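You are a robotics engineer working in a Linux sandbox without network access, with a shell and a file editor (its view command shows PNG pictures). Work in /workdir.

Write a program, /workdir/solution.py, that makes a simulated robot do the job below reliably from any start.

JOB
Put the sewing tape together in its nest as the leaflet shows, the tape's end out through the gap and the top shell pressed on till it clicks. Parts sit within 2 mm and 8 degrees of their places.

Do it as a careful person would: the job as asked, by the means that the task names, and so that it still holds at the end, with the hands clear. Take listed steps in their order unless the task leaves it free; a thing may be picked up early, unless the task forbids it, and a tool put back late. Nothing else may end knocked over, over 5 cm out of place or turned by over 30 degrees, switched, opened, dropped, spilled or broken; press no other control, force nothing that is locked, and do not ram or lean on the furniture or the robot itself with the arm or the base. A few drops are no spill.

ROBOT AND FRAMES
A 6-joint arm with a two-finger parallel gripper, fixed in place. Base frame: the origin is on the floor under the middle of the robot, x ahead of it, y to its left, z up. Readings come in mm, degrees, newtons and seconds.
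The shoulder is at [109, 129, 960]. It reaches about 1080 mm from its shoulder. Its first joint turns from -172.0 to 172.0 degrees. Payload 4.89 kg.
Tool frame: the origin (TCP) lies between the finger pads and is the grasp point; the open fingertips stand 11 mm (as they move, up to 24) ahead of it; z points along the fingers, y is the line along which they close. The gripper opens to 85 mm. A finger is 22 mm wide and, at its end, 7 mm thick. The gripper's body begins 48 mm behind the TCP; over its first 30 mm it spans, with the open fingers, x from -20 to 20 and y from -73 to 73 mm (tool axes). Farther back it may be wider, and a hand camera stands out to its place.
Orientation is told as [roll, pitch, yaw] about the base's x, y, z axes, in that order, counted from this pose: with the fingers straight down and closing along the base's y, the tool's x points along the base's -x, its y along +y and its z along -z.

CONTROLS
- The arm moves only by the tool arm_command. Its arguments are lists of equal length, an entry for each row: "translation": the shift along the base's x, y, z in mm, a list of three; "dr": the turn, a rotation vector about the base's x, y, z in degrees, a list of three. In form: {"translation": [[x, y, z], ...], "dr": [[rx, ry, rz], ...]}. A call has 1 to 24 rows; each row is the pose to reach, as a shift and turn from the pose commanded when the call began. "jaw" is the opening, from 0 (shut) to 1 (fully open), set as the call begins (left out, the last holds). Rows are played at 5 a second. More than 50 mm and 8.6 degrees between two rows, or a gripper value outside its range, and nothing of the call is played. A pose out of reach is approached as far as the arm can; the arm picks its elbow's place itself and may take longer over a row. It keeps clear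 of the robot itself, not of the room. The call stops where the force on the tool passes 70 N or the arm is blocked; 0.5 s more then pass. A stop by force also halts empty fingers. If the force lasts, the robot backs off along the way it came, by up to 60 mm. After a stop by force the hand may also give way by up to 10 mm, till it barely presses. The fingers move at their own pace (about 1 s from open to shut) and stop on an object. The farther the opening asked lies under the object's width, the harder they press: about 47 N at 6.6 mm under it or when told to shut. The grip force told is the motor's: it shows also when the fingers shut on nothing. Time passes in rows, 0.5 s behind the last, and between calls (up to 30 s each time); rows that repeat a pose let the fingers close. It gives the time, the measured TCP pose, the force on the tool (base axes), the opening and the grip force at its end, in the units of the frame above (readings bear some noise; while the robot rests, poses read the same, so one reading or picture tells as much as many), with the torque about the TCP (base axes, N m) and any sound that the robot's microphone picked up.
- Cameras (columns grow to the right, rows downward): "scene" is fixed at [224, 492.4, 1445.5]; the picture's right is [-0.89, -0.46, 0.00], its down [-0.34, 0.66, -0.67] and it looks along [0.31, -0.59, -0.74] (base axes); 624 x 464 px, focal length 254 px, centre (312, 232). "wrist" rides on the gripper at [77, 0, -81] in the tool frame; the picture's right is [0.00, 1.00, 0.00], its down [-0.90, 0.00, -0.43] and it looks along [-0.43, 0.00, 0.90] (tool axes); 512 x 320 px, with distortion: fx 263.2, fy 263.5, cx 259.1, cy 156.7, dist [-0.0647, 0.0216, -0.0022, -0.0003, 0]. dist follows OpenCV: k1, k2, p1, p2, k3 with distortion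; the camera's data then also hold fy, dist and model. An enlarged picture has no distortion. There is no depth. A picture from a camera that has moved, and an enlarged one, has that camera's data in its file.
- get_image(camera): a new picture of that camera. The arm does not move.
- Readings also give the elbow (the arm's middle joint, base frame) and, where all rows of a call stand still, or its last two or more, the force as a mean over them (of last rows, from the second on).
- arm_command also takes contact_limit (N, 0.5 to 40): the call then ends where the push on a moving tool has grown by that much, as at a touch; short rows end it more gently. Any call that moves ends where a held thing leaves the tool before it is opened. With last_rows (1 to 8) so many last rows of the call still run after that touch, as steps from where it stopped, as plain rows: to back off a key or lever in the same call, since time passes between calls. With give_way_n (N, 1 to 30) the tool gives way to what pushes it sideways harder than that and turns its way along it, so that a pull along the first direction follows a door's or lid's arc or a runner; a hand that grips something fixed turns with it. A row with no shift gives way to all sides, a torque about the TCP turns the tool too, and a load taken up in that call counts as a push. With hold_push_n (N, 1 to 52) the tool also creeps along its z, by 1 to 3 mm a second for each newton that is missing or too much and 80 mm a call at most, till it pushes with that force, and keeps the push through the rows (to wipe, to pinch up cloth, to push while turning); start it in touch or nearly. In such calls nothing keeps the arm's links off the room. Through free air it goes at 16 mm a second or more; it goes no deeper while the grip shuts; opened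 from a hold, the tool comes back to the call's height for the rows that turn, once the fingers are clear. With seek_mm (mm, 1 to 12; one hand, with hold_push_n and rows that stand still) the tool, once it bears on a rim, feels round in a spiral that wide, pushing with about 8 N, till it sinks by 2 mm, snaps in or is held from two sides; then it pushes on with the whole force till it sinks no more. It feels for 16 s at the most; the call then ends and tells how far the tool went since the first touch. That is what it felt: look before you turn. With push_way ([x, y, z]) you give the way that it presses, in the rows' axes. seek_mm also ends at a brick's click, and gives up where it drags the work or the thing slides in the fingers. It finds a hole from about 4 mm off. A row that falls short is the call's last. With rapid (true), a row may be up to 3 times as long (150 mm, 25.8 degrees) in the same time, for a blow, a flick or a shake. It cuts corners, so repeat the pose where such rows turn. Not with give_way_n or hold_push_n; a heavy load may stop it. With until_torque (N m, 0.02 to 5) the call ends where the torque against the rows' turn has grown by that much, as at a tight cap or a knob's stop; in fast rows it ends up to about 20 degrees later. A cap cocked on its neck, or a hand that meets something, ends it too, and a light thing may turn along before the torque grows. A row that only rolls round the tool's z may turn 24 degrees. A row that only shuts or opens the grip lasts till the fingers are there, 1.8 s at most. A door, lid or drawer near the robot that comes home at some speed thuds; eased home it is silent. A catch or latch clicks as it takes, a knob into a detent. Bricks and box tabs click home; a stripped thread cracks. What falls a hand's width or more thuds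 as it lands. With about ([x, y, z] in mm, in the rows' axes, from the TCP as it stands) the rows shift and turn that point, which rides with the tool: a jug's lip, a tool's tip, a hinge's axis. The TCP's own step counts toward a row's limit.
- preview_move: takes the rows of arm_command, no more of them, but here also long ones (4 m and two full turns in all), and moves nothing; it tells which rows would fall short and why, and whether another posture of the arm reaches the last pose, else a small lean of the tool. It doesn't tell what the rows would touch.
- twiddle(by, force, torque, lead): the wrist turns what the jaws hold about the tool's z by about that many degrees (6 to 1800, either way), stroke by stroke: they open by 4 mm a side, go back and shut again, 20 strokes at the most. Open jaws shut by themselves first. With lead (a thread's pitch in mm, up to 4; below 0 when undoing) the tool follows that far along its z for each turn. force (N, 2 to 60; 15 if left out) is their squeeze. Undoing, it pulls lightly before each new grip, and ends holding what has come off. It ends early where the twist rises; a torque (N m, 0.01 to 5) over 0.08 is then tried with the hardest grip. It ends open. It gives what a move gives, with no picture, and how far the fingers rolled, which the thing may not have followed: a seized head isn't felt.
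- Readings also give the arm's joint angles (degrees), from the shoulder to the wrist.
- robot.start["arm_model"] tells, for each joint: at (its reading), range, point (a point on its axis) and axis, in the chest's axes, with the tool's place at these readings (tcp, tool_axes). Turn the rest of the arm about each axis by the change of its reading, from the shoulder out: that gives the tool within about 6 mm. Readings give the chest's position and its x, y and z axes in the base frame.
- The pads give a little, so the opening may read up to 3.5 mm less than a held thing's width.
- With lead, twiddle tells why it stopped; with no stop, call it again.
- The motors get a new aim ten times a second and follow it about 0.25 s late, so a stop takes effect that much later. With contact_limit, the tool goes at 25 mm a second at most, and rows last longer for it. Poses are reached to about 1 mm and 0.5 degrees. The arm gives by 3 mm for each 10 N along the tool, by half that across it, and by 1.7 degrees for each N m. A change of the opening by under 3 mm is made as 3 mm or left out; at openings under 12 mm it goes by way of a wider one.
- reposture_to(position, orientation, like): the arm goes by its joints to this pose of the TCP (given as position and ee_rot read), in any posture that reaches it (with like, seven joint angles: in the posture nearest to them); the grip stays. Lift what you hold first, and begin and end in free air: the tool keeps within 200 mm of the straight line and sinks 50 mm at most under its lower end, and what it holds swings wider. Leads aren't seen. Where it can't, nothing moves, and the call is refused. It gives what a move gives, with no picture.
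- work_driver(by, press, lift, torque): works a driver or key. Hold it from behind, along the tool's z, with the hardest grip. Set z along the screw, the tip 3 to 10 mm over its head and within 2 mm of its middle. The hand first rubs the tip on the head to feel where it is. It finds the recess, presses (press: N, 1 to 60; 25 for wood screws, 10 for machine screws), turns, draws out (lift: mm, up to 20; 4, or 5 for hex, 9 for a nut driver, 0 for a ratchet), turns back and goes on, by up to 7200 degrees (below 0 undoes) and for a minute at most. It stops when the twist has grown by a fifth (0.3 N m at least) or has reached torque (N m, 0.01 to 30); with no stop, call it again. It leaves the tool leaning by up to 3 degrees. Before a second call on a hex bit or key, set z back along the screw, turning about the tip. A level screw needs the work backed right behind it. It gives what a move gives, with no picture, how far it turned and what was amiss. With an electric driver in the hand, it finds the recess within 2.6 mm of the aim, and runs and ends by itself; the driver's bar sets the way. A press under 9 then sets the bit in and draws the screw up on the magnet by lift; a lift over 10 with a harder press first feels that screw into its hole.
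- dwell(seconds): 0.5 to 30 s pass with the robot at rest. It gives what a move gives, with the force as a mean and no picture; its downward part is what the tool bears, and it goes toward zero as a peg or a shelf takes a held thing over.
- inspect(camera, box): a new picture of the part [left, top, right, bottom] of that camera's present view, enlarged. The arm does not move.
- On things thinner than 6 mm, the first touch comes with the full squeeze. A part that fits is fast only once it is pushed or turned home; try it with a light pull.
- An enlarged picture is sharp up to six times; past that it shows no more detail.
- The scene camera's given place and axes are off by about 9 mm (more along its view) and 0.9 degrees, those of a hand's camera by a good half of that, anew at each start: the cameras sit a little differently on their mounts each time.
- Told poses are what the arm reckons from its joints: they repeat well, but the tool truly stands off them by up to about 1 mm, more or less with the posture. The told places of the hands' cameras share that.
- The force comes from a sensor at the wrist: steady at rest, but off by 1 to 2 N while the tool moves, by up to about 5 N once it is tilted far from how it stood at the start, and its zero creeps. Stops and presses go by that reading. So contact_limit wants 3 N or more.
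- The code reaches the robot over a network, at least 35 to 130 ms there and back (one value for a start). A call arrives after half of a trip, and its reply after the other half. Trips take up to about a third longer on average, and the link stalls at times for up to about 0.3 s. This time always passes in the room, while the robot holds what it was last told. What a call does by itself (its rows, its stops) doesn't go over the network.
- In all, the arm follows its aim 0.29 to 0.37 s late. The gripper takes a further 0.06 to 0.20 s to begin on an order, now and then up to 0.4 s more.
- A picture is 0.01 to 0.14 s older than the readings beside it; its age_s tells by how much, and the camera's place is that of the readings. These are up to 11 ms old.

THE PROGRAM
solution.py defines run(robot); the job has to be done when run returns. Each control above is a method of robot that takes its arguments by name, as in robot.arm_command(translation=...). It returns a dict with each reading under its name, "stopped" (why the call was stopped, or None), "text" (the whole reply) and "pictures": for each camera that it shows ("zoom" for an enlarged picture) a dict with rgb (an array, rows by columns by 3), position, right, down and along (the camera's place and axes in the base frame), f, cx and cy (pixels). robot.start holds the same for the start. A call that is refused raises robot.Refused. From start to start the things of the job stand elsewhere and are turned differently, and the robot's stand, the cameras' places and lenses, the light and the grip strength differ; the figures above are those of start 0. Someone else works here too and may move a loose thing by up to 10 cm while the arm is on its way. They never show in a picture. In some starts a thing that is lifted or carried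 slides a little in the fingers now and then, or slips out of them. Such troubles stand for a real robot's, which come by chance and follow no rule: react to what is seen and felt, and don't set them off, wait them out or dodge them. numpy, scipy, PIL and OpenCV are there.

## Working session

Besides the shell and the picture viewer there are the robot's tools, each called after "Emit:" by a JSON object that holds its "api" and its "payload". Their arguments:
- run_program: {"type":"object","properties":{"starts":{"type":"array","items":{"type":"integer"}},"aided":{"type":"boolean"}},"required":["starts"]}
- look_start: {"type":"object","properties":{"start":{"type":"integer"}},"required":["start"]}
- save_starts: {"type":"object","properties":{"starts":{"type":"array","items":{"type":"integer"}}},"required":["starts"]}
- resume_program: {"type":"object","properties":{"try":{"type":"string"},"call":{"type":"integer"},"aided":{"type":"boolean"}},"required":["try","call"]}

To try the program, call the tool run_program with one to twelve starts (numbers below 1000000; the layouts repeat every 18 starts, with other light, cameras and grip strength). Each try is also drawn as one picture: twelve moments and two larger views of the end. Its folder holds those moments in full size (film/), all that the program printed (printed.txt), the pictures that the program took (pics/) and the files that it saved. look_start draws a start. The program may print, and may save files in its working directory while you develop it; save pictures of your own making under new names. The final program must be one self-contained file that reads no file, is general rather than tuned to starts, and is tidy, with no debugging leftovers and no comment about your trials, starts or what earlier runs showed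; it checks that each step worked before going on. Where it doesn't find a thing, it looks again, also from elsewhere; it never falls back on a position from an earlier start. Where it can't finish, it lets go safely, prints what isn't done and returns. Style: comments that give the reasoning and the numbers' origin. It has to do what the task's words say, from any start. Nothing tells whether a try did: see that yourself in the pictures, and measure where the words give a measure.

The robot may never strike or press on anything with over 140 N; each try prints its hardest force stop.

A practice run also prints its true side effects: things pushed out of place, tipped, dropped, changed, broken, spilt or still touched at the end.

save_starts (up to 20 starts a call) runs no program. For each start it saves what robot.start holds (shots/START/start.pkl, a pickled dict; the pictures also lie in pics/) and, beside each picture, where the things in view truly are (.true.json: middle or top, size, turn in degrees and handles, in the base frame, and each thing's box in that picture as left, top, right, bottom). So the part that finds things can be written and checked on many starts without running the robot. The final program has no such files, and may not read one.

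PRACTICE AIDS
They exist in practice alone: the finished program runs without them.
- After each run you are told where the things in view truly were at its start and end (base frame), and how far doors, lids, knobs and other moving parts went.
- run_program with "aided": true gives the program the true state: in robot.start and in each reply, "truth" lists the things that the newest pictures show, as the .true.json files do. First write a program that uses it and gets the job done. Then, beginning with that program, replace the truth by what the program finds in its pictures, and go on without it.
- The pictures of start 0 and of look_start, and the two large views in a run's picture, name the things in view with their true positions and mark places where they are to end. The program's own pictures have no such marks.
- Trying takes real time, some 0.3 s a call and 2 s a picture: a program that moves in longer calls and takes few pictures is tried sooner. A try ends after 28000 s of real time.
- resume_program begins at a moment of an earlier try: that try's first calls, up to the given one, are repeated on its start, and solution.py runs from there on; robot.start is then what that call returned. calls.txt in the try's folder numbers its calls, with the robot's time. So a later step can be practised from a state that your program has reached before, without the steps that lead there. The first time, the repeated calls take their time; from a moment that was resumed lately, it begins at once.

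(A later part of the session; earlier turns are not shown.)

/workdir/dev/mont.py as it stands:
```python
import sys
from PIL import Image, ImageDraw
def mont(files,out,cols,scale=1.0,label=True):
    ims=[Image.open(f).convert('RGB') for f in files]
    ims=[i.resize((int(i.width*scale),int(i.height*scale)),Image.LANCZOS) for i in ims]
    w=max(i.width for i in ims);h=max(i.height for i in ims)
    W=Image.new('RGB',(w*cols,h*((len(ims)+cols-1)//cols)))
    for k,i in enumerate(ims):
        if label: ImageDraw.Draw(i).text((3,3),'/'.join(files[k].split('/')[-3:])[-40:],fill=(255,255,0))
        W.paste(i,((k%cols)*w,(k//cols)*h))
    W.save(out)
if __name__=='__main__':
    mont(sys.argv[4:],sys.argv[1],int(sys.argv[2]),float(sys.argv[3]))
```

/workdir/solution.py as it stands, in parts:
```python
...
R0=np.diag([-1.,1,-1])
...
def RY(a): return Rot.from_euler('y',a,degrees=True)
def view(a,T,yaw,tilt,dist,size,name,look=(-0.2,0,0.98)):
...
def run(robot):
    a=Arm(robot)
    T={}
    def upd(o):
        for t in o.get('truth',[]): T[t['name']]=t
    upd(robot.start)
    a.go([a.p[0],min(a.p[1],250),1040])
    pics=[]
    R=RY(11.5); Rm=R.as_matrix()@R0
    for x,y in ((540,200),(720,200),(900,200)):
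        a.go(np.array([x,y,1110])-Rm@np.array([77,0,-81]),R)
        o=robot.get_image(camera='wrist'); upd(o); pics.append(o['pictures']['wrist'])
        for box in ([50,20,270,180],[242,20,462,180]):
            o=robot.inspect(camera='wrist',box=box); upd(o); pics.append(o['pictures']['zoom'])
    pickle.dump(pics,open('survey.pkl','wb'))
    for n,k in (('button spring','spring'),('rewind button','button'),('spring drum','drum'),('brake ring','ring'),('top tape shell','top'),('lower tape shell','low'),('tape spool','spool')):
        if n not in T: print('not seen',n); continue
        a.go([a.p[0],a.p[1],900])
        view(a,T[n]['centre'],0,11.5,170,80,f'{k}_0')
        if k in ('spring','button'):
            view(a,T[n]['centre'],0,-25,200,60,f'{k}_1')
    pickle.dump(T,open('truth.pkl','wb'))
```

Emit:
{"api": "run_program", "payload": {"starts": [0,1,2,3,4,5,6,7,8], "aided": true}}

```text
start 0: the program ran to its end; ended at 39 s after 47 calls; force stops 0; side effects: none; picture: runs/005_start0/film.png
truly, at the start (base frame, mm): lower tape shell middle [594.0, 137.0, 740.0], turned 180.0 degrees; spring drum middle [544.0, 367.0, 734.0], turned 76.0 degrees; tape spool middle [491.0, 222.0, 737.0], turned -20.0 degrees; brake ring middle [853.0, 294.0, 751.0], turned -5.0 degrees; button spring middle [714.0, 306.0, 745.0], turned -110.0 degrees; rewind button middle [726.0, 98.0, 735.0], turned 55.0 degrees; top tape shell middle [488.0, 117.0, 738.0], turned 122.0 degrees
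truly, at the end (base frame, mm): lower tape shell middle [594.0, 137.0, 740.0], turned 180.0 degrees; spring drum middle [544.0, 367.0, 734.0], turned 76.0 degrees; tape spool middle [491.0, 222.0, 737.0], turned -20.0 degrees; brake ring middle [853.0, 294.0, 751.0], turned -5.0 degrees; top tape shell middle [488.0, 117.0, 738.0], turned 122.0 degrees; sewing tape leaflet middle [601.0, 536.0, 863.0], turned -4.0 degrees; small parts board middle [825.0, 268.0, 741.0], turned -5.0 degrees

start 1: the program ran to its end; ended at 39 s after 47 calls; force stops 0; side effects: none; picture: runs/005_start1/film.png
truly, at the start (base frame, mm): lower tape shell middle [660.0, 48.0, 740.0], turned -105.0 degrees; spring drum middle [610.0, 148.0, 734.0], turned 63.0 degrees; tape spool middle [525.0, 178.0, 737.0], turned -96.0 degrees; brake ring middle [897.0, 128.0, 751.0], turned 34.0 degrees; button spring middle [642.0, 230.0, 733.0], turned -96.0 degrees; rewind button middle [515.0, 108.0, 735.0], turned 54.0 degrees; top tape shell middle [611.0, 285.0, 738.0], turned -80.0 degrees; small parts board middle [892.0, 90.0, 741.0], turned 34.0 degrees; sewing tape leaflet middle [767.0, 439.0, 863.0], turned 1.0 degrees
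truly, at the end (base frame, mm): lower tape shell middle [660.0, 48.0, 740.0], turned -105.0 degrees; spring drum middle [610.0, 148.0, 734.0], turned 63.0 degrees; tape spool middle [525.0, 178.0, 737.0], turned -96.0 degrees; rewind button middle [515.0, 108.0, 735.0], turned 54.0 degrees; top tape shell middle [611.0, 285.0, 738.0], turned -80.0 degrees; sewing tape leaflet middle [767.0, 439.0, 863.0], turned 1.0 degrees; small parts board middle [892.0, 90.0, 741.0], turned 34.0 degrees

start 2: the program ran to its end; ended at 40 s after 47 calls; force stops 0; side effects: none; picture: runs/005_start2/film.png
truly, at the start (base frame, mm): lower tape shell middle [758.0, 9.0, 740.0], turned 180.0 degrees; spring drum middle [767.0, 257.0, 734.0], turned 31.0 degrees; tape spool middle [598.0, 229.0, 737.0], turned -109.0 degrees; brake ring middle [906.0, 253.0, 751.0], turned 11.0 degrees; top tape shell middle [590.0, 86.0, 738.0], turned 176.0 degrees
truly, at the end (base frame, mm): spring drum middle [767.0, 257.0, 734.0], turned 31.0 degrees; tape spool middle [598.0, 229.0, 737.0], turned -109.0 degrees; brake ring middle [906.0, 253.0, 751.0], turned 11.0 degrees; top tape shell middle [590.0, 86.0, 738.0], turned 176.0 degrees; sewing tape leaflet middle [808.0, 437.0, 863.0], turned -9.0 degrees; small parts board middle [887.0, 221.0, 741.0], turned 11.0 degrees

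start 3: the program ran to its end; ended at 42 s after 47 calls; force stops 0; side effects: none; picture: runs/005_start3/film.png
truly, at the start (base frame, mm): lower tape shell middle [469.0, 361.0, 740.0], turned -141.0 degrees; spring drum middle [650.0, 370.0, 734.0], turned 165.0 degrees; tape spool middle [507.0, 188.0, 737.0], turned 16.0 degrees; brake ring middle [836.0, 273.0, 751.0], turned -14.0 degrees; rewind button middle [675.0, 345.0, 735.0], turned 53.0 degrees; top tape shell middle [649.0, 148.0, 738.0], turned 135.0 degrees
truly, at the end (base frame, mm): lower tape shell middle [469.0, 361.0, 740.0], turned -141.0 degrees; spring drum middle [650.0, 370.0, 734.0], turned 165.0 degrees; tape spool middle [507.0, 188.0, 737.0], turned 16.0 degrees; brake ring middle [836.0, 273.0, 751.0], turned -14.0 degrees; rewind button middle [675.0, 345.0, 735.0], turned 53.0 degrees; top tape shell middle [649.0, 148.0, 738.0], turned 135.0 degrees; small parts board middle [805.0, 251.0, 741.0], turned -14.0 degrees; sewing tape leaflet middle [605.0, 533.0, 863.0], turned -4.0 degrees

start 4: the program crashed; ended at 33 s after 39 calls; force stops 0; side effects: none; picture: runs/005_start4/film.png
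truly, at the start (base frame, mm): lower tape shell middle [862.0, 87.0, 740.0], turned 132.0 degrees; spring drum middle [635.0, 157.0, 734.0], turned 165.0 degrees; tape spool middle [622.0, 271.0, 737.0], turned 116.0 degrees; rewind button middle [735.0, 49.0, 735.0], turned 177.0 degrees; top tape shell middle [726.0, 315.0, 738.0], turned -68.0 degrees
truly, at the end (base frame, mm): tape spool middle [622.0, 271.0, 737.0], turned 116.0 degrees; brake ring middle [1067.0, 232.0, 751.0], turned 21.0 degrees; top tape shell middle [726.0, 315.0, 738.0], turned -68.0 degrees; sewing tape leaflet middle [841.0, 502.0, 863.0], turned -10.0 degrees
Traceback (most recent call last):
  File "solution.py", line 52, in run
    view(a,T[n]['centre'],0,11.5,170,80,f'{k}_0')
    ~~~~^^^^^^^^^^^^^^^^^^^^^^^^^^^^^^^^^^^^^^^^^
  File "solution.py", line 31, in view
    z=a.r.inspect(camera='wrist',box=[int(max(0,x-w)),int(max(0,y-h)),int(min(512,x+w)),int(min(320,y+h))])['pictures']['zoom']
      ~~~~~~~~~~~^^^^^^^^^^^^^^^^^^^^^^^^^^^^^^^^^^^^^^^^^^^^^^^^^^^^^^^^^^^^^^^^^^^^^^^^^^^^^^^^^^^^^^^^^^
Refused: 351 is not a number from 0 to 320

start 5: the program ran to its end; ended at 40 s after 47 calls; force stops 0; side effects: none; picture: runs/005_start5/film.png
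truly, at the start (base frame, mm): lower tape shell middle [574.0, 227.0, 740.0], turned 167.0 degrees; spring drum middle [465.0, 251.0, 734.0], turned -37.0 degrees; tape spool middle [694.0, 166.0, 737.0], turned 67.0 degrees; brake ring middle [882.0, 323.0, 751.0], turned 0.0 degrees; rewind button middle [771.0, 222.0, 735.0], turned -108.0 degrees; top tape shell middle [477.0, 414.0, 738.0], turned -143.0 degrees; small parts board middle [857.0, 294.0, 741.0], turned 0.0 degrees; sewing tape leaflet middle [658.0, 584.0, 863.0], turned 3.0 degrees
truly, at the end (base frame, mm): lower tape shell middle [574.0, 227.0, 740.0], turned 167.0 degrees; spring drum middle [465.0, 251.0, 734.0], turned -37.0 degrees; tape spool middle [694.0, 166.0, 737.0], turned 67.0 degrees; brake ring middle [882.0, 323.0, 751.0], turned 0.0 degrees; button spring middle [714.0, 340.0, 745.0], turned -176.0 degrees; rewind button middle [771.0, 222.0, 735.0], turned -108.0 degrees; top tape shell middle [539.0, 374.0, 738.0], turned -142.0 degrees; small parts board middle [857.0, 294.0, 741.0], turned 0.0 degrees; sewing tape leaflet middle [658.0, 584.0, 863.0], turned 3.0 degrees

start 6: the program ran to its end; ended at 42 s after 47 calls; force stops 0; side effects: none; picture: runs/005_start6/film.png
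truly, at the start (base frame, mm): lower tape shell middle [573.0, 120.0, 740.0], turned 97.0 degrees; spring drum middle [593.0, 321.0, 734.0], turned 99.0 degrees; tape spool middle [574.0, 256.0, 737.0], turned 116.0 degrees; brake ring middle [974.0, 332.0, 751.0], turned -12.0 degrees; rewind button middle [869.0, 171.0, 735.0], turned 26.0 degrees; top tape shell middle [762.0, 182.0, 738.0], turned -102.0 degrees
truly, at the end (base frame, mm): spring drum middle [593.0, 321.0, 734.0], turned 99.0 degrees; tape spool middle [574.0, 256.0, 737.0], turned 116.0 degrees; brake ring middle [974.0, 332.0, 751.0], turned -12.0 degrees; top tape shell middle [762.0, 182.0, 738.0], turned -102.0 degrees; sewing tape leaflet middle [730.0, 535.0, 863.0], turned -10.0 degrees

start 7: the program crashed; ended at 32 s after 43 calls; force stops 0; side effects: none; picture: runs/005_start7/film.png
truly, at the start (base frame, mm): lower tape shell middle [757.0, 64.0, 740.0], turned 128.0 degrees; tape spool middle [660.0, 116.0, 737.0], turned -41.0 degrees; brake ring middle [992.0, 186.0, 751.0], turned 27.0 degrees; button spring middle [796.0, 312.0, 733.0], turned -55.0 degrees; rewind button middle [843.0, 111.0, 747.0], turned -83.0 degrees; top tape shell middle [851.0, 78.0, 738.0], turned -46.0 degrees
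truly, at the end (base frame, mm): lower tape shell middle [757.0, 64.0, 740.0], turned 128.0 degrees; tape spool middle [660.0, 116.0, 737.0], turned -41.0 degrees; brake ring middle [992.0, 186.0, 751.0], turned 27.0 degrees; top tape shell middle [851.0, 78.0, 738.0], turned -46.0 degrees; small parts board middle [982.0, 150.0, 741.0], turned 27.0 degrees; sewing tape leaflet middle [773.0, 469.0, 863.0], turned 6.0 degrees
Traceback (most recent call last):
  File "solution.py", line 52, in run
    view(a,T[n]['centre'],0,11.5,170,80,f'{k}_0')
    ~~~~^^^^^^^^^^^^^^^^^^^^^^^^^^^^^^^^^^^^^^^^^
  File "solution.py", line 31, in view
    z=a.r.inspect(camera='wrist',box=[int(max(0,x-w)),int(max(0,y-h)),int(min(512,x+w)),int(min(320,y+h))])['pictures']['zoom']
      ~~~~~~~~~~~^^^^^^^^^^^^^^^^^^^^^^^^^^^^^^^^^^^^^^^^^^^^^^^^^^^^^^^^^^^^^^^^^^^^^^^^^^^^^^^^^^^^^^^^^^
Refused: 327 is not a number from 0 to 320

start 8: the program ran to its end; ended at 37 s after 47 calls; force stops 0; side effects: none; picture: runs/005_start8/film.png
truly, at the start (base frame, mm): lower tape shell middle [773.0, 77.0, 740.0], turned -114.0 degrees; spring drum middle [770.0, 307.0, 734.0], turned 178.0 degrees; tape spool middle [581.0, 176.0, 737.0], turned -68.0 degrees; rewind button middle [851.0, 122.0, 735.0], turned 138.0 degrees; top tape shell middle [710.0, 267.0, 738.0], turned -6.0 degrees
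truly, at the end (base frame, mm): lower tape shell middle [773.0, 77.0, 740.0], turned -114.0 degrees; spring drum middle [770.0, 307.0, 734.0], turned 178.0 degrees; tape spool middle [581.0, 176.0, 737.0], turned -68.0 degrees; top tape shell middle [710.0, 267.0, 738.0], turned -6.0 degrees
```

```bash
cd /workdir; python3 - <<'EOF'
s=open('solution.py').read()
s=s.replace("        view(a,T[n]['centre'],0,11.5,170,80,f'{k}_0')","        c=T[n]['centre']; far=np.hypot(c[0]-60,c[1])>800\n        view(a,c,0,-25 if far else 11.5,220 if far else 170,80,f'{k}_0')")
s=s.replace("view(a,T[n]['centre'],0,-25,200,60,f'{k}_1')","view(a,T[n]['centre'],0,-35,220,60,f'{k}_1')")
s=s.replace("for x,y in ((540,200),(720,200),(900,200)):\n","for x,y,t in ((540,200,11.5),(720,200,11.5),(780,200,-12)):\n        R=RY(t); Rm=R.as_matrix()@R0\n")
open('solution.py','w').write(s)
EOF
tail -28 solution.py
```

```text
    x,y=proj(c,T); h=max(27,size/2*c['f']/dist); w=h*1.6
    z=a.r.inspect(camera='wrist',box=[int(max(0,x-w)),int(max(0,y-h)),int(min(512,x+w)),int(min(320,y+h))])['pictures']['zoom']
    cv2.imwrite(name+'.png',z['rgb'][:,:,::-1]); pickle.dump(z,open(name+'.pkl','wb'))
    return z
def run(robot):
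    a=Arm(robot)
    T={}
    def upd(o):
        for t in o.get('truth',[]): T[t['name']]=t
    upd(robot.start)
    a.go([a.p[0],min(a.p[1],250),1040])
    pics=[]
    R=RY(11.5); Rm=R.as_matrix()@R0
    for x,y,t in ((540,200,11.5),(720,200,11.5),(780,200,-12)):
        R=RY(t); Rm=R.as_matrix()@R0
        a.go(np.array([x,y,1110])-Rm@np.array([77,0,-81]),R)
        o=robot.get_image(camera='wrist'); upd(o); pics.append(o['pictures']['wrist'])
        for box in ([50,20,270,180],[242,20,462,180]):
            o=robot.inspect(camera='wrist',box=box); upd(o); pics.append(o['pictures']['zoom'])
    pickle.dump(pics,open('survey.pkl','wb'))
    for n,k in (('button spring','spring'),('rewind button','button'),('spring drum','drum'),('brake ring','ring'),('top tape shell','top'),('lower tape shell','low'),('tape spool','spool')):
        if n not in T: print('not seen',n); continue
        a.go([a.p[0],a.p[1],900])
        c=T[n]['centre']; far=np.hypot(c[0]-60,c[1])>800
        view(a,c,0,-25 if far else 11.5,220 if far else 170,80,f'{k}_0')
        if k in ('spring','button'):
            view(a,T[n]['centre'],0,-35,220,60,f'{k}_1')
    pickle.dump(T,open('truth.pkl','wb'))
```

Emit:
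{"api": "run_program", "payload": {"starts": [4,7,9,10,11,12,13,14,15,16,17], "aided": true}}

```text
start 4: the program ran to its end; ended at 40 s after 47 calls; force stops 0; side effects: none; picture: runs/006_start4/film.png
truly, at the start (base frame, mm): lower tape shell middle [862.0, 87.0, 740.0], turned 132.0 degrees; spring drum middle [635.0, 157.0, 734.0], turned 165.0 degrees; tape spool middle [622.0, 271.0, 737.0], turned 116.0 degrees; rewind button middle [735.0, 49.0, 735.0], turned 177.0 degrees; top tape shell middle [726.0, 315.0, 738.0], turned -68.0 degrees
truly, at the end (base frame, mm): lower tape shell middle [791.0, 62.0, 740.0], turned 135.0 degrees; spring drum middle [635.0, 157.0, 734.0], turned 165.0 degrees; tape spool middle [622.0, 271.0, 737.0], turned 116.0 degrees; top tape shell middle [726.0, 315.0, 738.0], turned -68.0 degrees; sewing tape leaflet middle [841.0, 502.0, 863.0], turned -10.0 degrees; small parts board middle [1054.0, 197.0, 741.0], turned 21.0 degrees

start 7: the program ran to its end; ended at 36 s after 47 calls; force stops 0; side effects: none; picture: runs/006_start7/film.png
truly, at the start (base frame, mm): lower tape shell middle [757.0, 64.0, 740.0], turned 128.0 degrees; tape spool middle [660.0, 116.0, 737.0], turned -41.0 degrees; brake ring middle [992.0, 186.0, 751.0], turned 27.0 degrees; button spring middle [796.0, 312.0, 733.0], turned -55.0 degrees; rewind button middle [843.0, 111.0, 747.0], turned -83.0 degrees; top tape shell middle [851.0, 78.0, 738.0], turned -46.0 degrees
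truly, at the end (base frame, mm): lower tape shell middle [757.0, 64.0, 740.0], turned 128.0 degrees; tape spool middle [660.0, 116.0, 737.0], turned -41.0 degrees; brake ring middle [992.0, 186.0, 751.0], turned 27.0 degrees; button spring middle [796.0, 312.0, 733.0], turned -55.0 degrees; rewind button middle [843.0, 111.0, 747.0], turned -83.0 degrees; top tape shell middle [851.0, 78.0, 738.0], turned -46.0 degrees; small parts board middle [982.0, 150.0, 741.0], turned 27.0 degrees; sewing tape leaflet middle [773.0, 469.0, 863.0], turned 6.0 degrees

start 9: the program ran to its end; ended at 37 s after 47 calls; force stops 0; side effects: none; picture: runs/006_start9/film.png
truly, at the start (base frame, mm): lower tape shell middle [806.0, 97.0, 740.0], turned -140.0 degrees; spring drum middle [847.0, 173.0, 734.0], turned -158.0 degrees; tape spool middle [759.0, 325.0, 737.0], turned 175.0 degrees; brake ring middle [967.0, 306.0, 751.0], turned 18.0 degrees; button spring middle [517.0, 224.0, 733.0], turned -71.0 degrees; rewind button middle [700.0, 345.0, 748.0], turned 62.0 degrees; top tape shell middle [678.0, 335.0, 738.0], turned 24.0 degrees
truly, at the end (base frame, mm): lower tape shell middle [806.0, 97.0, 740.0], turned -140.0 degrees; spring drum middle [847.0, 173.0, 734.0], turned -158.0 degrees; tape spool middle [759.0, 325.0, 737.0], turned 175.0 degrees; brake ring middle [967.0, 306.0, 751.0], turned 18.0 degrees; rewind button middle [700.0, 345.0, 748.0], turned 62.0 degrees; top tape shell middle [678.0, 335.0, 738.0], turned 24.0 degrees; small parts board middle [952.0, 272.0, 741.0], turned 18.0 degrees; sewing tape leaflet middle [721.0, 500.0, 863.0], turned 5.0 degrees; tooling rack middle [1205.0, 215.0, 752.0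], turned 0.0 degrees

start 10: the program ran to its end; ended at 40 s after 47 calls; force stops 0; side effects: none; picture: runs/006_start10/film.png
truly, at the start (base frame, mm): lower tape shell middle [618.0, 8.0, 740.0], turned 141.0 degrees; spring drum middle [708.0, 11.0, 734.0], turned -84.0 degrees; tape spool middle [692.0, 105.0, 737.0], turned -24.0 degrees; brake ring middle [996.0, 189.0, 751.0], turned 10.0 degrees; rewind button middle [969.0, 47.0, 735.0], turned -162.0 degrees; top tape shell middle [714.0, 211.0, 738.0], turned -176.0 degrees
truly, at the end (base frame, mm): lower tape shell middle [618.0, 8.0, 740.0], turned 141.0 degrees; spring drum middle [708.0, 11.0, 734.0], turned -84.0 degrees; tape spool middle [692.0, 105.0, 737.0], turned -24.0 degrees; button spring middle [761.0, 269.0, 733.0], turned 1.0 degrees; top tape shell middle [714.0, 211.0, 738.0], turned -176.0 degrees; small parts board middle [977.0, 157.0, 741.0], turned 10.0 degrees; sewing tape leaflet middle [898.0, 403.0, 863.0], turned -4.0 degrees

start 11: the program ran to its end; ended at 38 s after 47 calls; force stops 0; side effects: none; picture: runs/006_start11/film.png
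truly, at the start (base frame, mm): lower tape shell middle [488.0, 75.0, 740.0], turned -164.0 degrees; spring drum middle [962.0, 272.0, 734.0], turned 64.0 degrees; tape spool middle [633.0, 132.0, 737.0], turned 28.0 degrees; rewind button middle [842.0, 190.0, 735.0], turned 70.0 degrees; top tape shell middle [650.0, -4.0, 738.0], turned -62.0 degrees
truly, at the end (base frame, mm): lower tape shell middle [488.0, 75.0, 740.0], turned -164.0 degrees; tape spool middle [633.0, 132.0, 737.0], turned 28.0 degrees; top tape shell middle [650.0, -4.0, 738.0], turned -62.0 degrees; sewing tape leaflet middle [689.0, 393.0, 863.0], turned -7.0 degrees; small parts board middle [912.0, 31.0, 741.0], turned -4.0 degrees
truly, parts that move: light switch rocker turns from -7 (shut) to 7 (open) degrees: 7 at the start, 7 to 7 on the way, 7 at the end

start 12: the program ran to its end; ended at 39 s after 47 calls; force stops 0; side effects: none; picture: runs/006_start12/film.png
truly, at the start (base frame, mm): lower tape shell middle [940.0, 103.0, 740.0], turned 0.0 degrees; spring drum middle [647.0, 93.0, 734.0], turned 87.0 degrees; tape spool middle [616.0, 230.0, 737.0], turned -90.0 degrees; top tape shell middle [716.0, 76.0, 738.0], turned -159.0 degrees; door lever middle [289.0, 672.0, 1021.0], turned to -0.0 degrees (shut 0.0, open 40.0); light switch rocker middle [650.0, 633.0, 1193.0], turned to 7.0 degrees (shut -7.0, open 7.0); sewing tape leaflet middle [772.0, 456.0, 863.0], turned 3.0 degrees
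truly, at the end (base frame, mm): lower tape shell middle [940.0, 103.0, 740.0], turned 0.0 degrees; spring drum middle [647.0, 93.0, 734.0], turned 87.0 degrees; tape spool middle [616.0, 230.0, 737.0], turned -90.0 degrees; top tape shell middle [716.0, 76.0, 738.0], turned -159.0 degrees; sewing tape leaflet middle [772.0, 456.0, 863.0], turned 3.0 degrees; small parts board middle [998.0, 217.0, 741.0], turned 8.0 degrees
truly, parts that move: door lever turns from 0 (shut) to 40 (open) degrees: -0 at the start, -0 to -0 on the way, -0 at the end; light switch rocker turns from -7 (shut) to 7 (open) degrees: 7 at the start, 7 to 7 on the way, 7 at the end

start 13: the program ran to its end; ended at 41 s after 47 calls; force stops 0; side effects: none; picture: runs/006_start13/film.png
truly, at the start (base frame, mm): lower tape shell middle [687.0, 371.0, 740.0], turned 32.0 degrees; spring drum middle [813.0, 102.0, 734.0], turned 86.0 degrees; tape spool middle [458.0, 270.0, 737.0], turned -2.0 degrees; button spring middle [613.0, 255.0, 745.0], turned 147.0 degrees; rewind button middle [740.0, 158.0, 747.0], turned -96.0 degrees; top tape shell middle [755.0, 170.0, 738.0], turned -56.0 degrees; small parts board middle [835.0, 326.0, 741.0], turned -36.0 degrees
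truly, at the end (base frame, mm): lower tape shell middle [687.0, 371.0, 740.0], turned 32.0 degrees; spring drum middle [813.0, 102.0, 734.0], turned 86.0 degrees; tape spool middle [458.0, 270.0, 737.0], turned -2.0 degrees; button spring middle [613.0, 255.0, 745.0], turned 147.0 degrees; top tape shell middle [755.0, 170.0, 738.0], turned -56.0 degrees; sewing tape leaflet middle [668.0, 549.0, 863.0], turned -7.0 degrees; small parts board middle [835.0, 326.0, 741.0], turned -36.0 degrees

start 14: the program ran to its end; ended at 38 s after 47 calls; force stops 0; side effects: none; picture: runs/006_start14/film.png
truly, at the start (base frame, mm): lower tape shell middle [701.0, 27.0, 740.0], turned 111.0 degrees; spring drum middle [569.0, 122.0, 734.0], turned -97.0 degrees; tape spool middle [587.0, 259.0, 737.0], turned -9.0 degrees; brake ring middle [919.0, 185.0, 751.0], turned 11.0 degrees; rewind button middle [568.0, 6.0, 735.0], turned 97.0 degrees; top tape shell middle [669.0, 274.0, 738.0], turned 23.0 degrees
truly, at the end (base frame, mm): lower tape shell middle [701.0, 27.0, 740.0], turned 111.0 degrees; spring drum middle [569.0, 122.0, 734.0], turned -97.0 degrees; tape spool middle [587.0, 259.0, 737.0], turned -9.0 degrees; rewind button middle [568.0, 6.0, 735.0], turned 97.0 degrees; top tape shell middle [669.0, 274.0, 738.0], turned 23.0 degrees; sewing tape leaflet middle [684.0, 431.0, 863.0], turned -1.0 degrees; small parts board middle [900.0, 152.0, 741.0], turned 11.0 degrees

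start 15: the program ran to its end; ended at 41 s after 47 calls; force stops 0; side effects: none; picture: runs/006_start15/film.png
truly, at the start (base frame, mm): lower tape shell middle [666.0, 141.0, 740.0], turned 127.0 degrees; tape spool middle [555.0, 168.0, 737.0], turned 122.0 degrees; brake ring middle [850.0, 287.0, 751.0], turned 9.0 degrees; top tape shell middle [439.0, 274.0, 738.0], turned 3.0 degrees; door lever middle [139.0, 772.0, 1021.0], turned to -0.0 degrees (shut 0.0, open 40.0); light switch rocker middle [500.0, 733.0, 1193.0], turned to 7.0 degrees (shut -7.0, open 7.0)
truly, at the end (base frame, mm): lower tape shell middle [734.0, 108.0, 740.0], turned 117.0 degrees; tape spool middle [555.0, 168.0, 737.0], turned 122.0 degrees; brake ring middle [850.0, 287.0, 751.0], turned 9.0 degrees; top tape shell middle [439.0, 274.0, 738.0], turned 3.0 degrees; small parts board middle [829.0, 256.0, 741.0], turned 9.0 degrees; sewing tape leaflet middle [751.0, 512.0, 863.0], turned -5.0 degrees
truly, parts that move: door lever turns from 0 (shut) to 40 (open) degrees: -0 at the start, -0 to -0 on the way, -0 at the end; light switch rocker turns from -7 (shut) to 7 (open) degrees: 7 at the start, 7 to 7 on the way, 7 at the end

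start 16: the program ran to its end; ended at 39 s after 47 calls; force stops 0; side effects: none; picture: runs/006_start16/film.png
truly, at the start (base frame, mm): lower tape shell middle [595.0, 102.0, 740.0], turned -142.0 degrees; spring drum middle [703.0, 361.0, 734.0], turned -151.0 degrees; tape spool middle [493.0, 263.0, 737.0], turned 160.0 degrees; rewind button middle [791.0, 360.0, 735.0], turned 169.0 degrees; top tape shell middle [686.0, 140.0, 738.0], turned -8.0 degrees; door lever middle [189.0, 772.0, 1021.0], turned to -0.0 degrees (shut 0.0, open 40.0)
truly, at the end (base frame, mm): lower tape shell middle [595.0, 102.0, 740.0], turned -142.0 degrees; tape spool middle [493.0, 263.0, 737.0], turned 160.0 degrees; top tape shell middle [686.0, 140.0, 738.0], turned -8.0 degrees; sewing tape leaflet middle [685.0, 546.0, 863.0], turned 9.0 degrees; small parts board middle [867.0, 239.0, 741.0], turned -4.0 degrees
truly, parts that move: door lever turns from 0 (shut) to 40 (open) degrees: -0 at the start, -0 to -0 on the way, -0 at the end; light switch rocker turns from -7 (shut) to 7 (open) degrees: 7 at the start, 7 to 7 on the way, 7 at the end

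start 17: the program ran to its end; ended at 38 s after 47 calls; force stops 0; side effects: none; picture: runs/006_start17/film.png
truly, at the start (base frame, mm): lower tape shell middle [646.0, 11.0, 740.0], turned -172.0 degrees; spring drum middle [964.0, 15.0, 734.0], turned 130.0 degrees; tape spool middle [792.0, 10.0, 737.0], turned 156.0 degrees; top tape shell middle [576.0, 180.0, 738.0], turned -138.0 degrees
truly, at the end (base frame, mm): lower tape shell middle [646.0, 11.0, 740.0], turned -172.0 degrees; spring drum middle [964.0, 15.0, 734.0], turned 130.0 degrees; tape spool middle [792.0, 10.0, 737.0], turned 156.0 degrees; brake ring middle [918.0, 157.0, 751.0], turned -15.0 degrees; top tape shell middle [576.0, 180.0, 738.0], turned -138.0 degrees; small parts board middle [887.0, 137.0, 741.0], turned -15.0 degrees; tooling rack middle [1155.0, 115.0, 752.0], turned 0.0 degrees; clamp knob middle [1183.0, 177.0, 763.0], turned 0.0 degrees; die shoe middle [1260.0, 27.0, 735.0], turned 0.0 degrees; sewing tape leaflet middle [661.0, 408.0, 863.0], turned 9.0 degrees
truly, parts that move: light switch rocker turns from -7 (shut) to 7 (open) degrees: 7 at the start, 7 to 7 on the way, 7 at the end
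```

```bash
cd /workdir; cat > dev/ortho.py <<'EOF'
import numpy as np, cv2
def project(c,P):
    d=np.asarray(P,float)-c['position']
    z=d@c['along']; x=(d@c['right'])/z; y=(d@c['down'])/z
    if 'dist' in c:
        k1,k2,p1,p2,k3=c['dist']; r2=x*x+y*y; s=1+k1*r2+k2*r2*r2+k3*r2**3
        x,y=x*s+2*p1*x*y+p2*(r2+2*x*x), y*s+p1*(r2+2*y*y)+2*p2*x*y
    return c['cx']+c['f']*x, c['cy']+c.get('fy',c['f'])*y
def ortho(c,x0,x1,y0,y1,z,res):
    xs=np.arange(x0,x1,res); ys=np.arange(y1,y0,-res)
    X,Y=np.meshgrid(xs,ys)
    u,v=project(c,np.stack([X,Y,np.full_like(X,z,dtype=float)],-1))
    h,w=c['rgb'].shape[:2]
    ok=(u>=0)&(u<w-1)&(v>=0)&(v<h-1)
    return cv2.remap(c['rgb'],u.astype('f4'),v.astype('f4'),cv2.INTER_LINEAR),ok
EOF
python3 - <<'EOF'
import sys,pickle,glob; sys.path.insert(0,'dev')
from ortho import *
from mont import mont
fs=[]
for s in range(18):
    d=sorted(glob.glob(f'runs/00[56]_start{s}'))[-1]
    P=pickle.load(open(d+'/survey.pkl','rb')); T=pickle.load(open(d+'/truth.pkl','rb'))
    out=None
    for c in [p for p in P if 'dist' not in p][::-1]:
        im,ok=ortho(c,380,1150,-80,480,735,1.0)
        if out is None: out=np.zeros_like(im)
        out[ok]=im[ok]
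    for n,t in T.items():
        if n in('button spring','rewind button','spring drum'):
            cv2.circle(out,(int(t['centre'][0]-380),int(480-t['centre'][1])),16,(255,255,0),1)
    cv2.imwrite(f'pics/o{s}.png',out[:,:,::-1]); fs.append(f'pics/o{s}.png')
    print(s,[(n[:8],T[n]['centre'],T[n]['tilt']) for n in ('button spring','rewind button','spring drum','brake ring','small parts board') if n in T], [T[n]['tilt'] for n in ('top tape shell','lower tape shell','tape spool')], 'ring r=%.0f'%np.hypot(T['brake ring']['centre'][0]-60,T['brake ring']['centre'][1]))
mont(fs[:9],'pics/a.png',3,0.85); mont(fs[9:],'pics/b.png',3,0.85)
EOF
```

```text
0 [('button s', [714.0, 306.0, 745.0], 0), ('rewind b', [726.0, 98.0, 735.0], 0), ('spring d', [544.0, 367.0, 734.0], 0), ('brake ri', [853.0, 294.0, 751.0], 0), ('small pa', [825.0, 268.0, 741.0], 0)] [0, 0, 0] ring r=846
1 [('button s', [642.0, 230.0, 733.0], 0), ('rewind b', [515.0, 108.0, 735.0], 0), ('spring d', [610.0, 148.0, 734.0], 0), ('brake ri', [897.0, 128.0, 751.0], 0), ('small pa', [892.0, 90.0, 741.0], 0)] [0, 0, 0] ring r=847
2 [('button s', [862.0, 77.0, 733.0], 0), ('rewind b', [1052.0, 158.0, 735.0], 0), ('spring d', [767.0, 257.0, 734.0], 0), ('brake ri', [906.0, 253.0, 751.0], 0), ('small pa', [887.0, 221.0, 741.0], 0)] [0, 0, 0] ring r=883
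3 [('button s', [549.0, 355.0, 733.0], 0), ('rewind b', [675.0, 345.0, 735.0], 180), ('spring d', [650.0, 370.0, 734.0], 0), ('brake ri', [836.0, 273.0, 751.0], 0), ('small pa', [805.0, 251.0, 741.0], 0)] [0, 0, 0] ring r=823
4 [('button s', [933.0, 309.0, 733.0], 0), ('rewind b', [735.0, 49.0, 735.0], 0), ('spring d', [635.0, 157.0, 734.0], 0), ('brake ri', [1067.0, 232.0, 751.0], 0), ('small pa', [1054.0, 197.0, 741.0], 0)] [0, 0, 0] ring r=1033
5 [('button s', [714.0, 340.0, 745.0], 0), ('rewind b', [771.0, 222.0, 735.0], 0), ('spring d', [465.0, 251.0, 734.0], 0), ('brake ri', [882.0, 323.0, 751.0], 0), ('small pa', [857.0, 294.0, 741.0], 0)] [0, 0, 0] ring r=883
6 [('button s', [675.0, 255.0, 733.0], 0), ('rewind b', [869.0, 171.0, 735.0], 0), ('spring d', [593.0, 321.0, 734.0], 0), ('brake ri', [974.0, 332.0, 751.0], 0), ('small pa', [944.0, 309.0, 741.0], 0)] [0, 0, 0] ring r=972
7 [('button s', [796.0, 312.0, 733.0], 0), ('rewind b', [843.0, 111.0, 747.0], 5), ('spring d', [939.0, 290.0, 734.0], 0), ('brake ri', [992.0, 186.0, 751.0], 0), ('small pa', [982.0, 150.0, 741.0], 0)] [0, 0, 0] ring r=950
8 [('button s', [978.0, 288.0, 733.0], 0), ('rewind b', [851.0, 122.0, 735.0], 0), ('spring d', [770.0, 307.0, 734.0], 0), ('brake ri', [972.0, 191.0, 751.0], 0), ('small pa', [947.0, 163.0, 741.0], 0)] [0, 0, 0] ring r=932
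9 [('button s', [517.0, 224.0, 733.0], 0), ('rewind b', [700.0, 345.0, 748.0], 5), ('spring d', [847.0, 173.0, 734.0], 0), ('brake ri', [967.0, 306.0, 751.0], 0), ('small pa', [952.0, 272.0, 741.0], 0)] [0, 0, 0] ring r=957
10 [('button s', [761.0, 269.0, 733.0], 0), ('rewind b', [969.0, 47.0, 735.0], 0), ('spring d', [708.0, 11.0, 734.0], 0), ('brake ri', [996.0, 189.0, 751.0], 0), ('small pa', [977.0, 157.0, 741.0], 0)] [0, 0, 0] ring r=955
11 [('button s', [1010.0, 108.0, 733.0], 0), ('rewind b', [842.0, 190.0, 735.0], 0), ('spring d', [962.0, 272.0, 734.0], 0), ('brake ri', [939.0, 57.0, 751.0], 0), ('small pa', [912.0, 31.0, 741.0], 0)] [0, 0, 0] ring r=881
12 [('button s', [895.0, 287.0, 733.0], 0), ('rewind b', [1014.0, 108.0, 735.0], 0), ('spring d', [647.0, 93.0, 734.0], 0), ('brake ri', [1019.0, 248.0, 751.0], 0), ('small pa', [998.0, 217.0, 741.0], 0)] [0, 0, 0] ring r=991
13 [('button s', [613.0, 255.0, 745.0], 0), ('rewind b', [740.0, 158.0, 747.0], 4), ('spring d', [813.0, 102.0, 734.0], 0), ('brake ri', [872.0, 334.0, 751.0], 0), ('small pa', [835.0, 326.0, 741.0], 0)] [0, 0, 0] ring r=878
14 [('button s', [778.0, 100.0, 733.0], 0), ('rewind b', [568.0, 6.0, 735.0], 0), ('spring d', [569.0, 122.0, 734.0], 0), ('brake ri', [919.0, 185.0, 751.0], 0), ('small pa', [900.0, 152.0, 741.0], 0)] [0, 0, 0] ring r=879
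15 [('button s', [771.0, 138.0, 733.0], 0), ('rewind b', [871.0, 370.0, 735.0], 0), ('spring d', [927.0, 335.0, 734.0], 0), ('brake ri', [850.0, 287.0, 751.0], 0), ('small pa', [829.0, 256.0, 741.0], 0)] [0, 0, 0] ring r=841
16 [('button s', [751.0, 363.0, 733.0], 0), ('rewind b', [791.0, 360.0, 735.0], 0), ('spring d', [703.0, 361.0, 734.0], 0), ('brake ri', [894.0, 265.0, 751.0], 0), ('small pa', [867.0, 239.0, 741.0], 0)] [0, 0, 0] ring r=875
17 [('button s', [692.0, 256.0, 733.0], 0), ('rewind b', [921.0, 251.0, 735.0], 0), ('spring d', [964.0, 15.0, 734.0], 0), ('brake ri', [918.0, 157.0, 751.0], 0), ('small pa', [887.0, 137.0, 741.0], 0)] [0, 0, 0] ring r=872
```

View /workdir/pics/a.png

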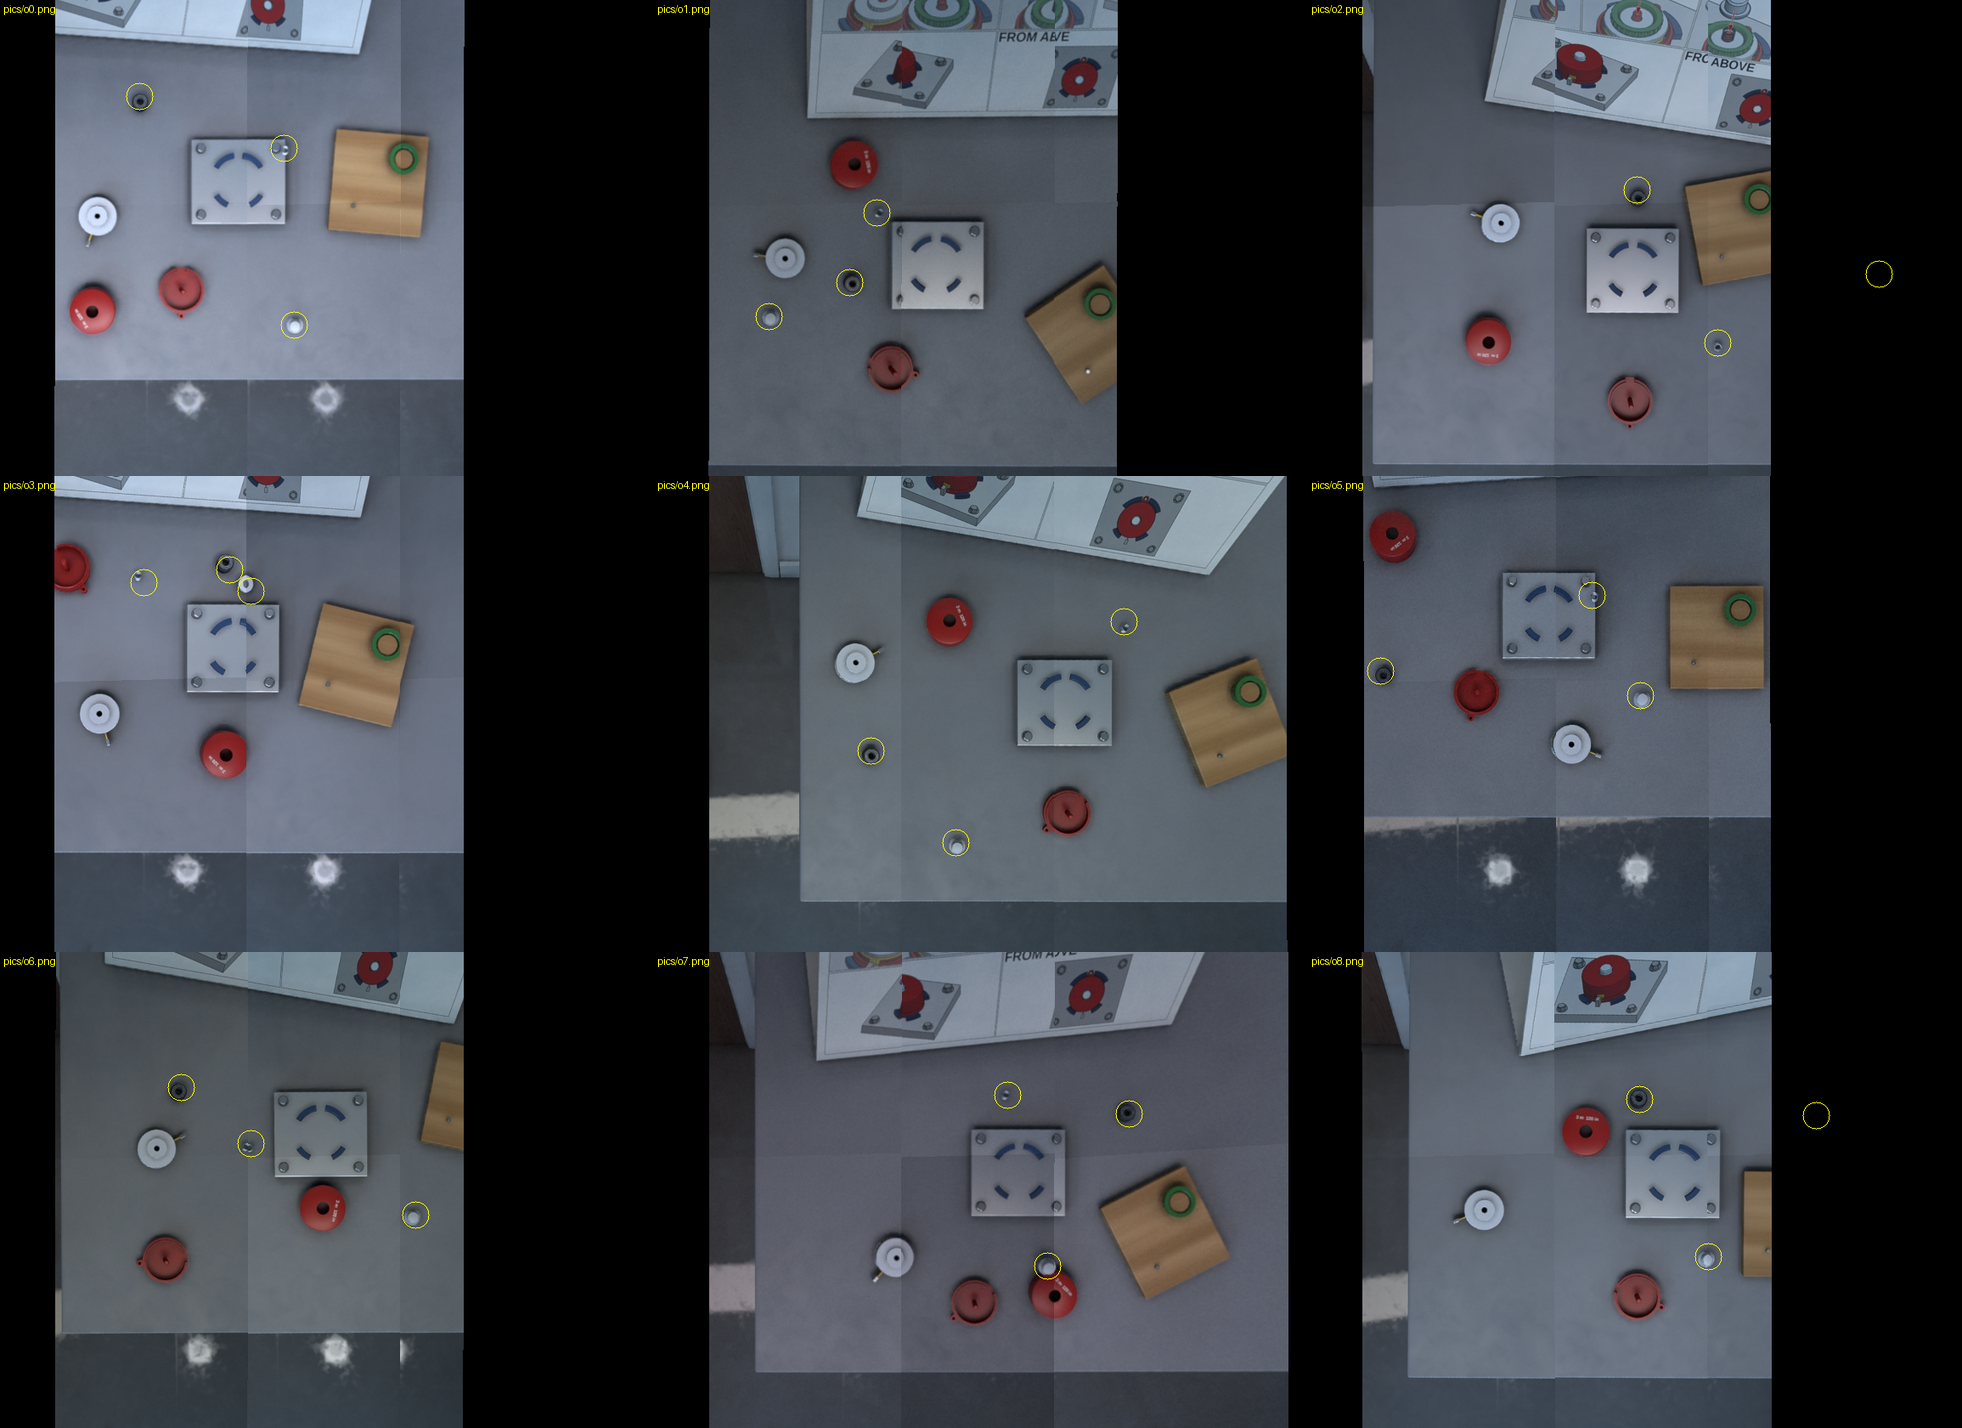

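View /workdir/pics/b.png

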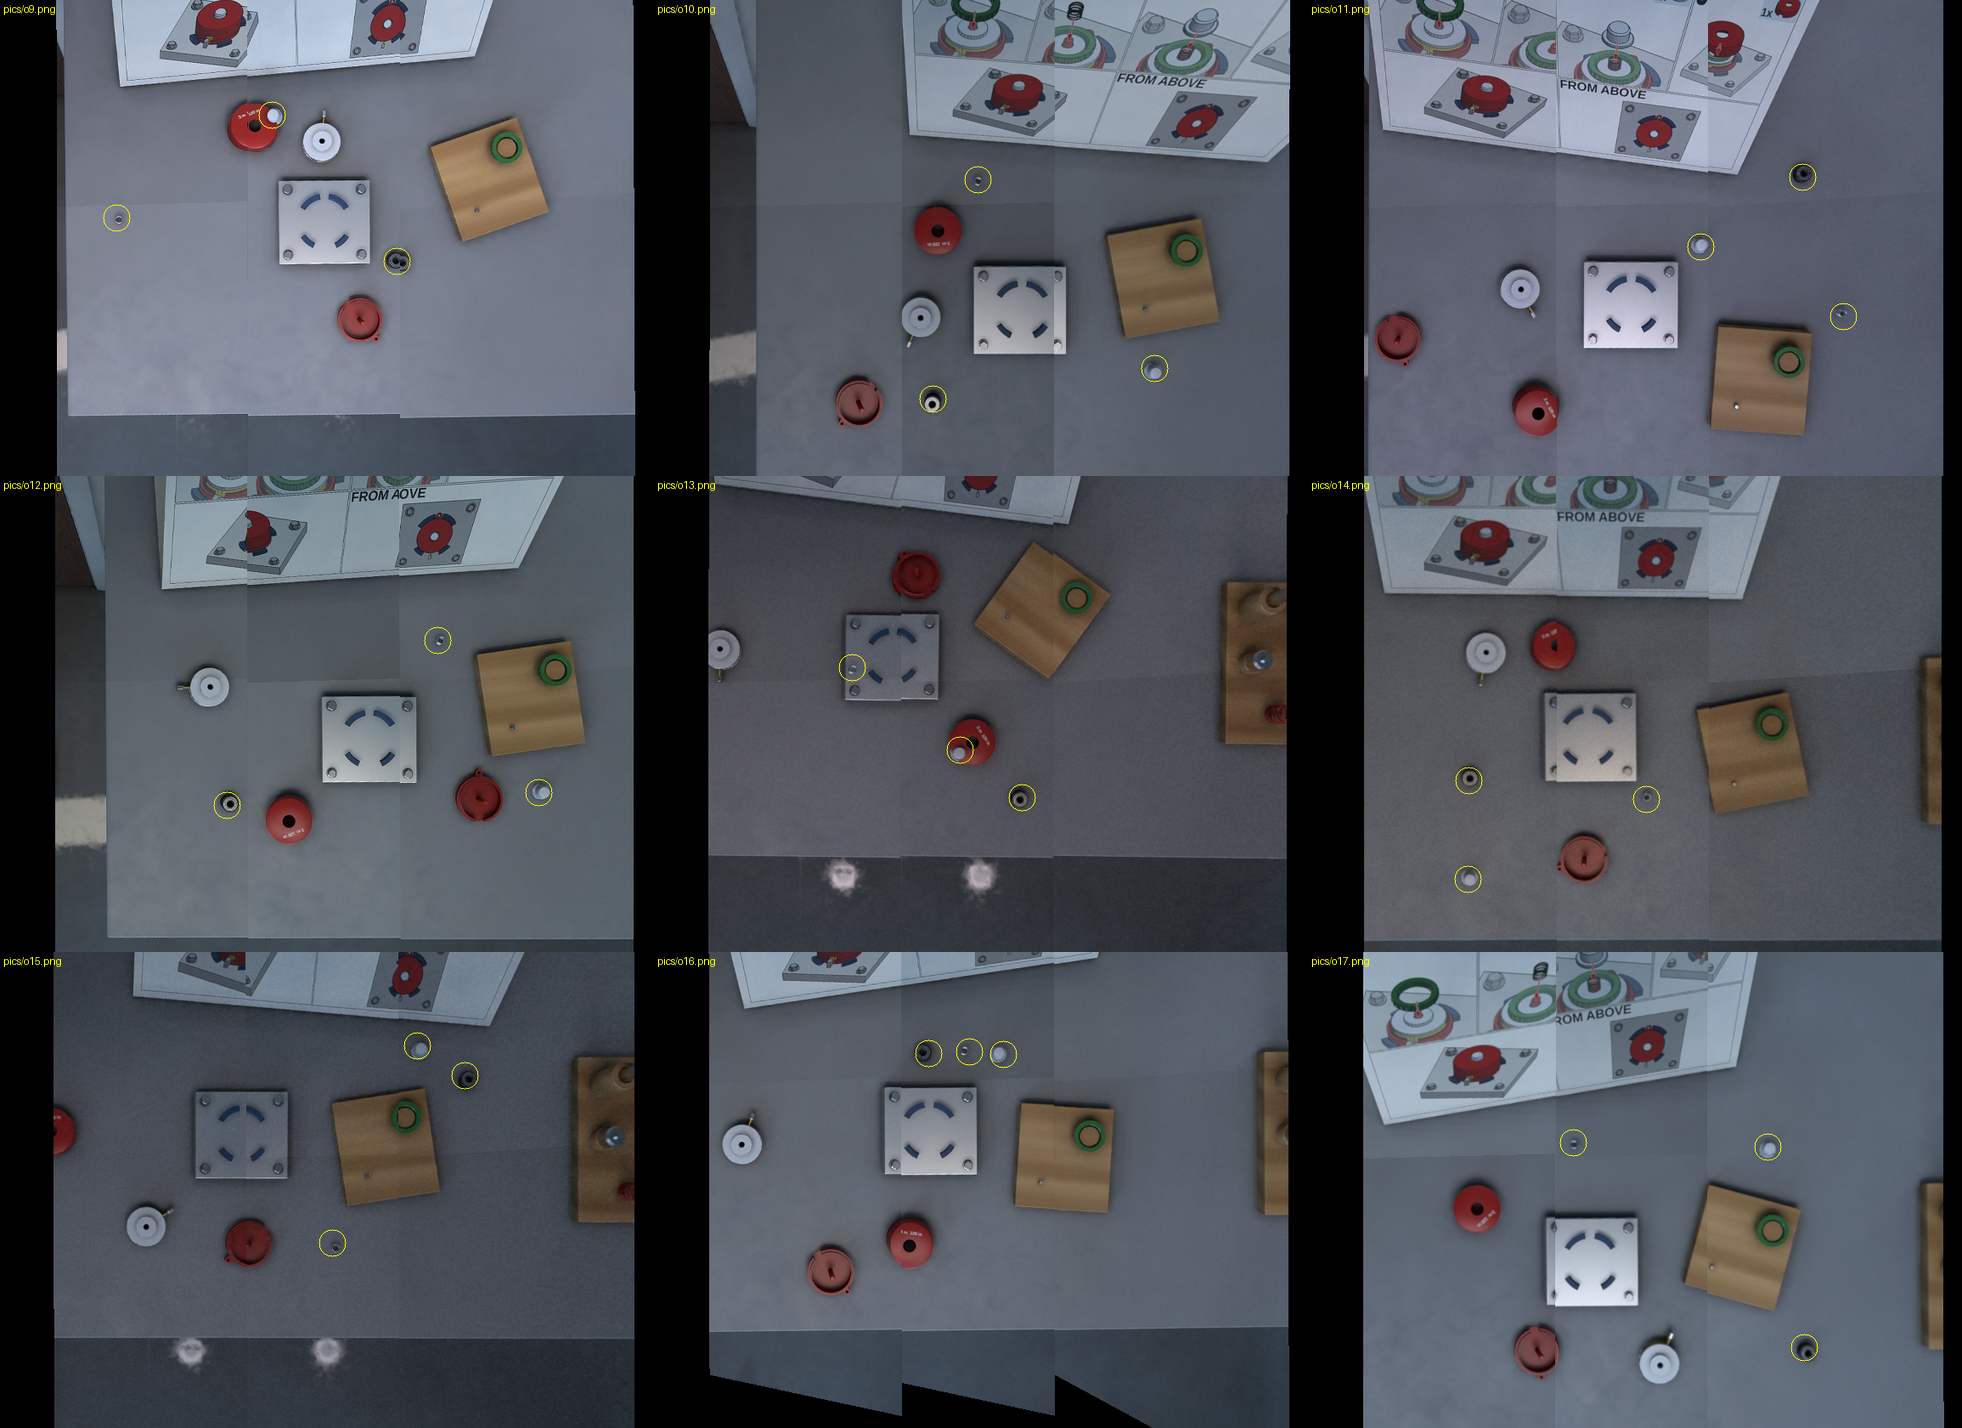

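```bash
cd /workdir; python3 dev/mont.py pics/a.png 4 0.9 runs/005_start3/button_?.png runs/006_start{7,9,13}/button_?.png runs/005_start5/spring_?.png runs/006_start13/spring_?.png runs/006_start16/spring_?.png runs/006_start14/spring_?.png
```

```text
(no output)
```

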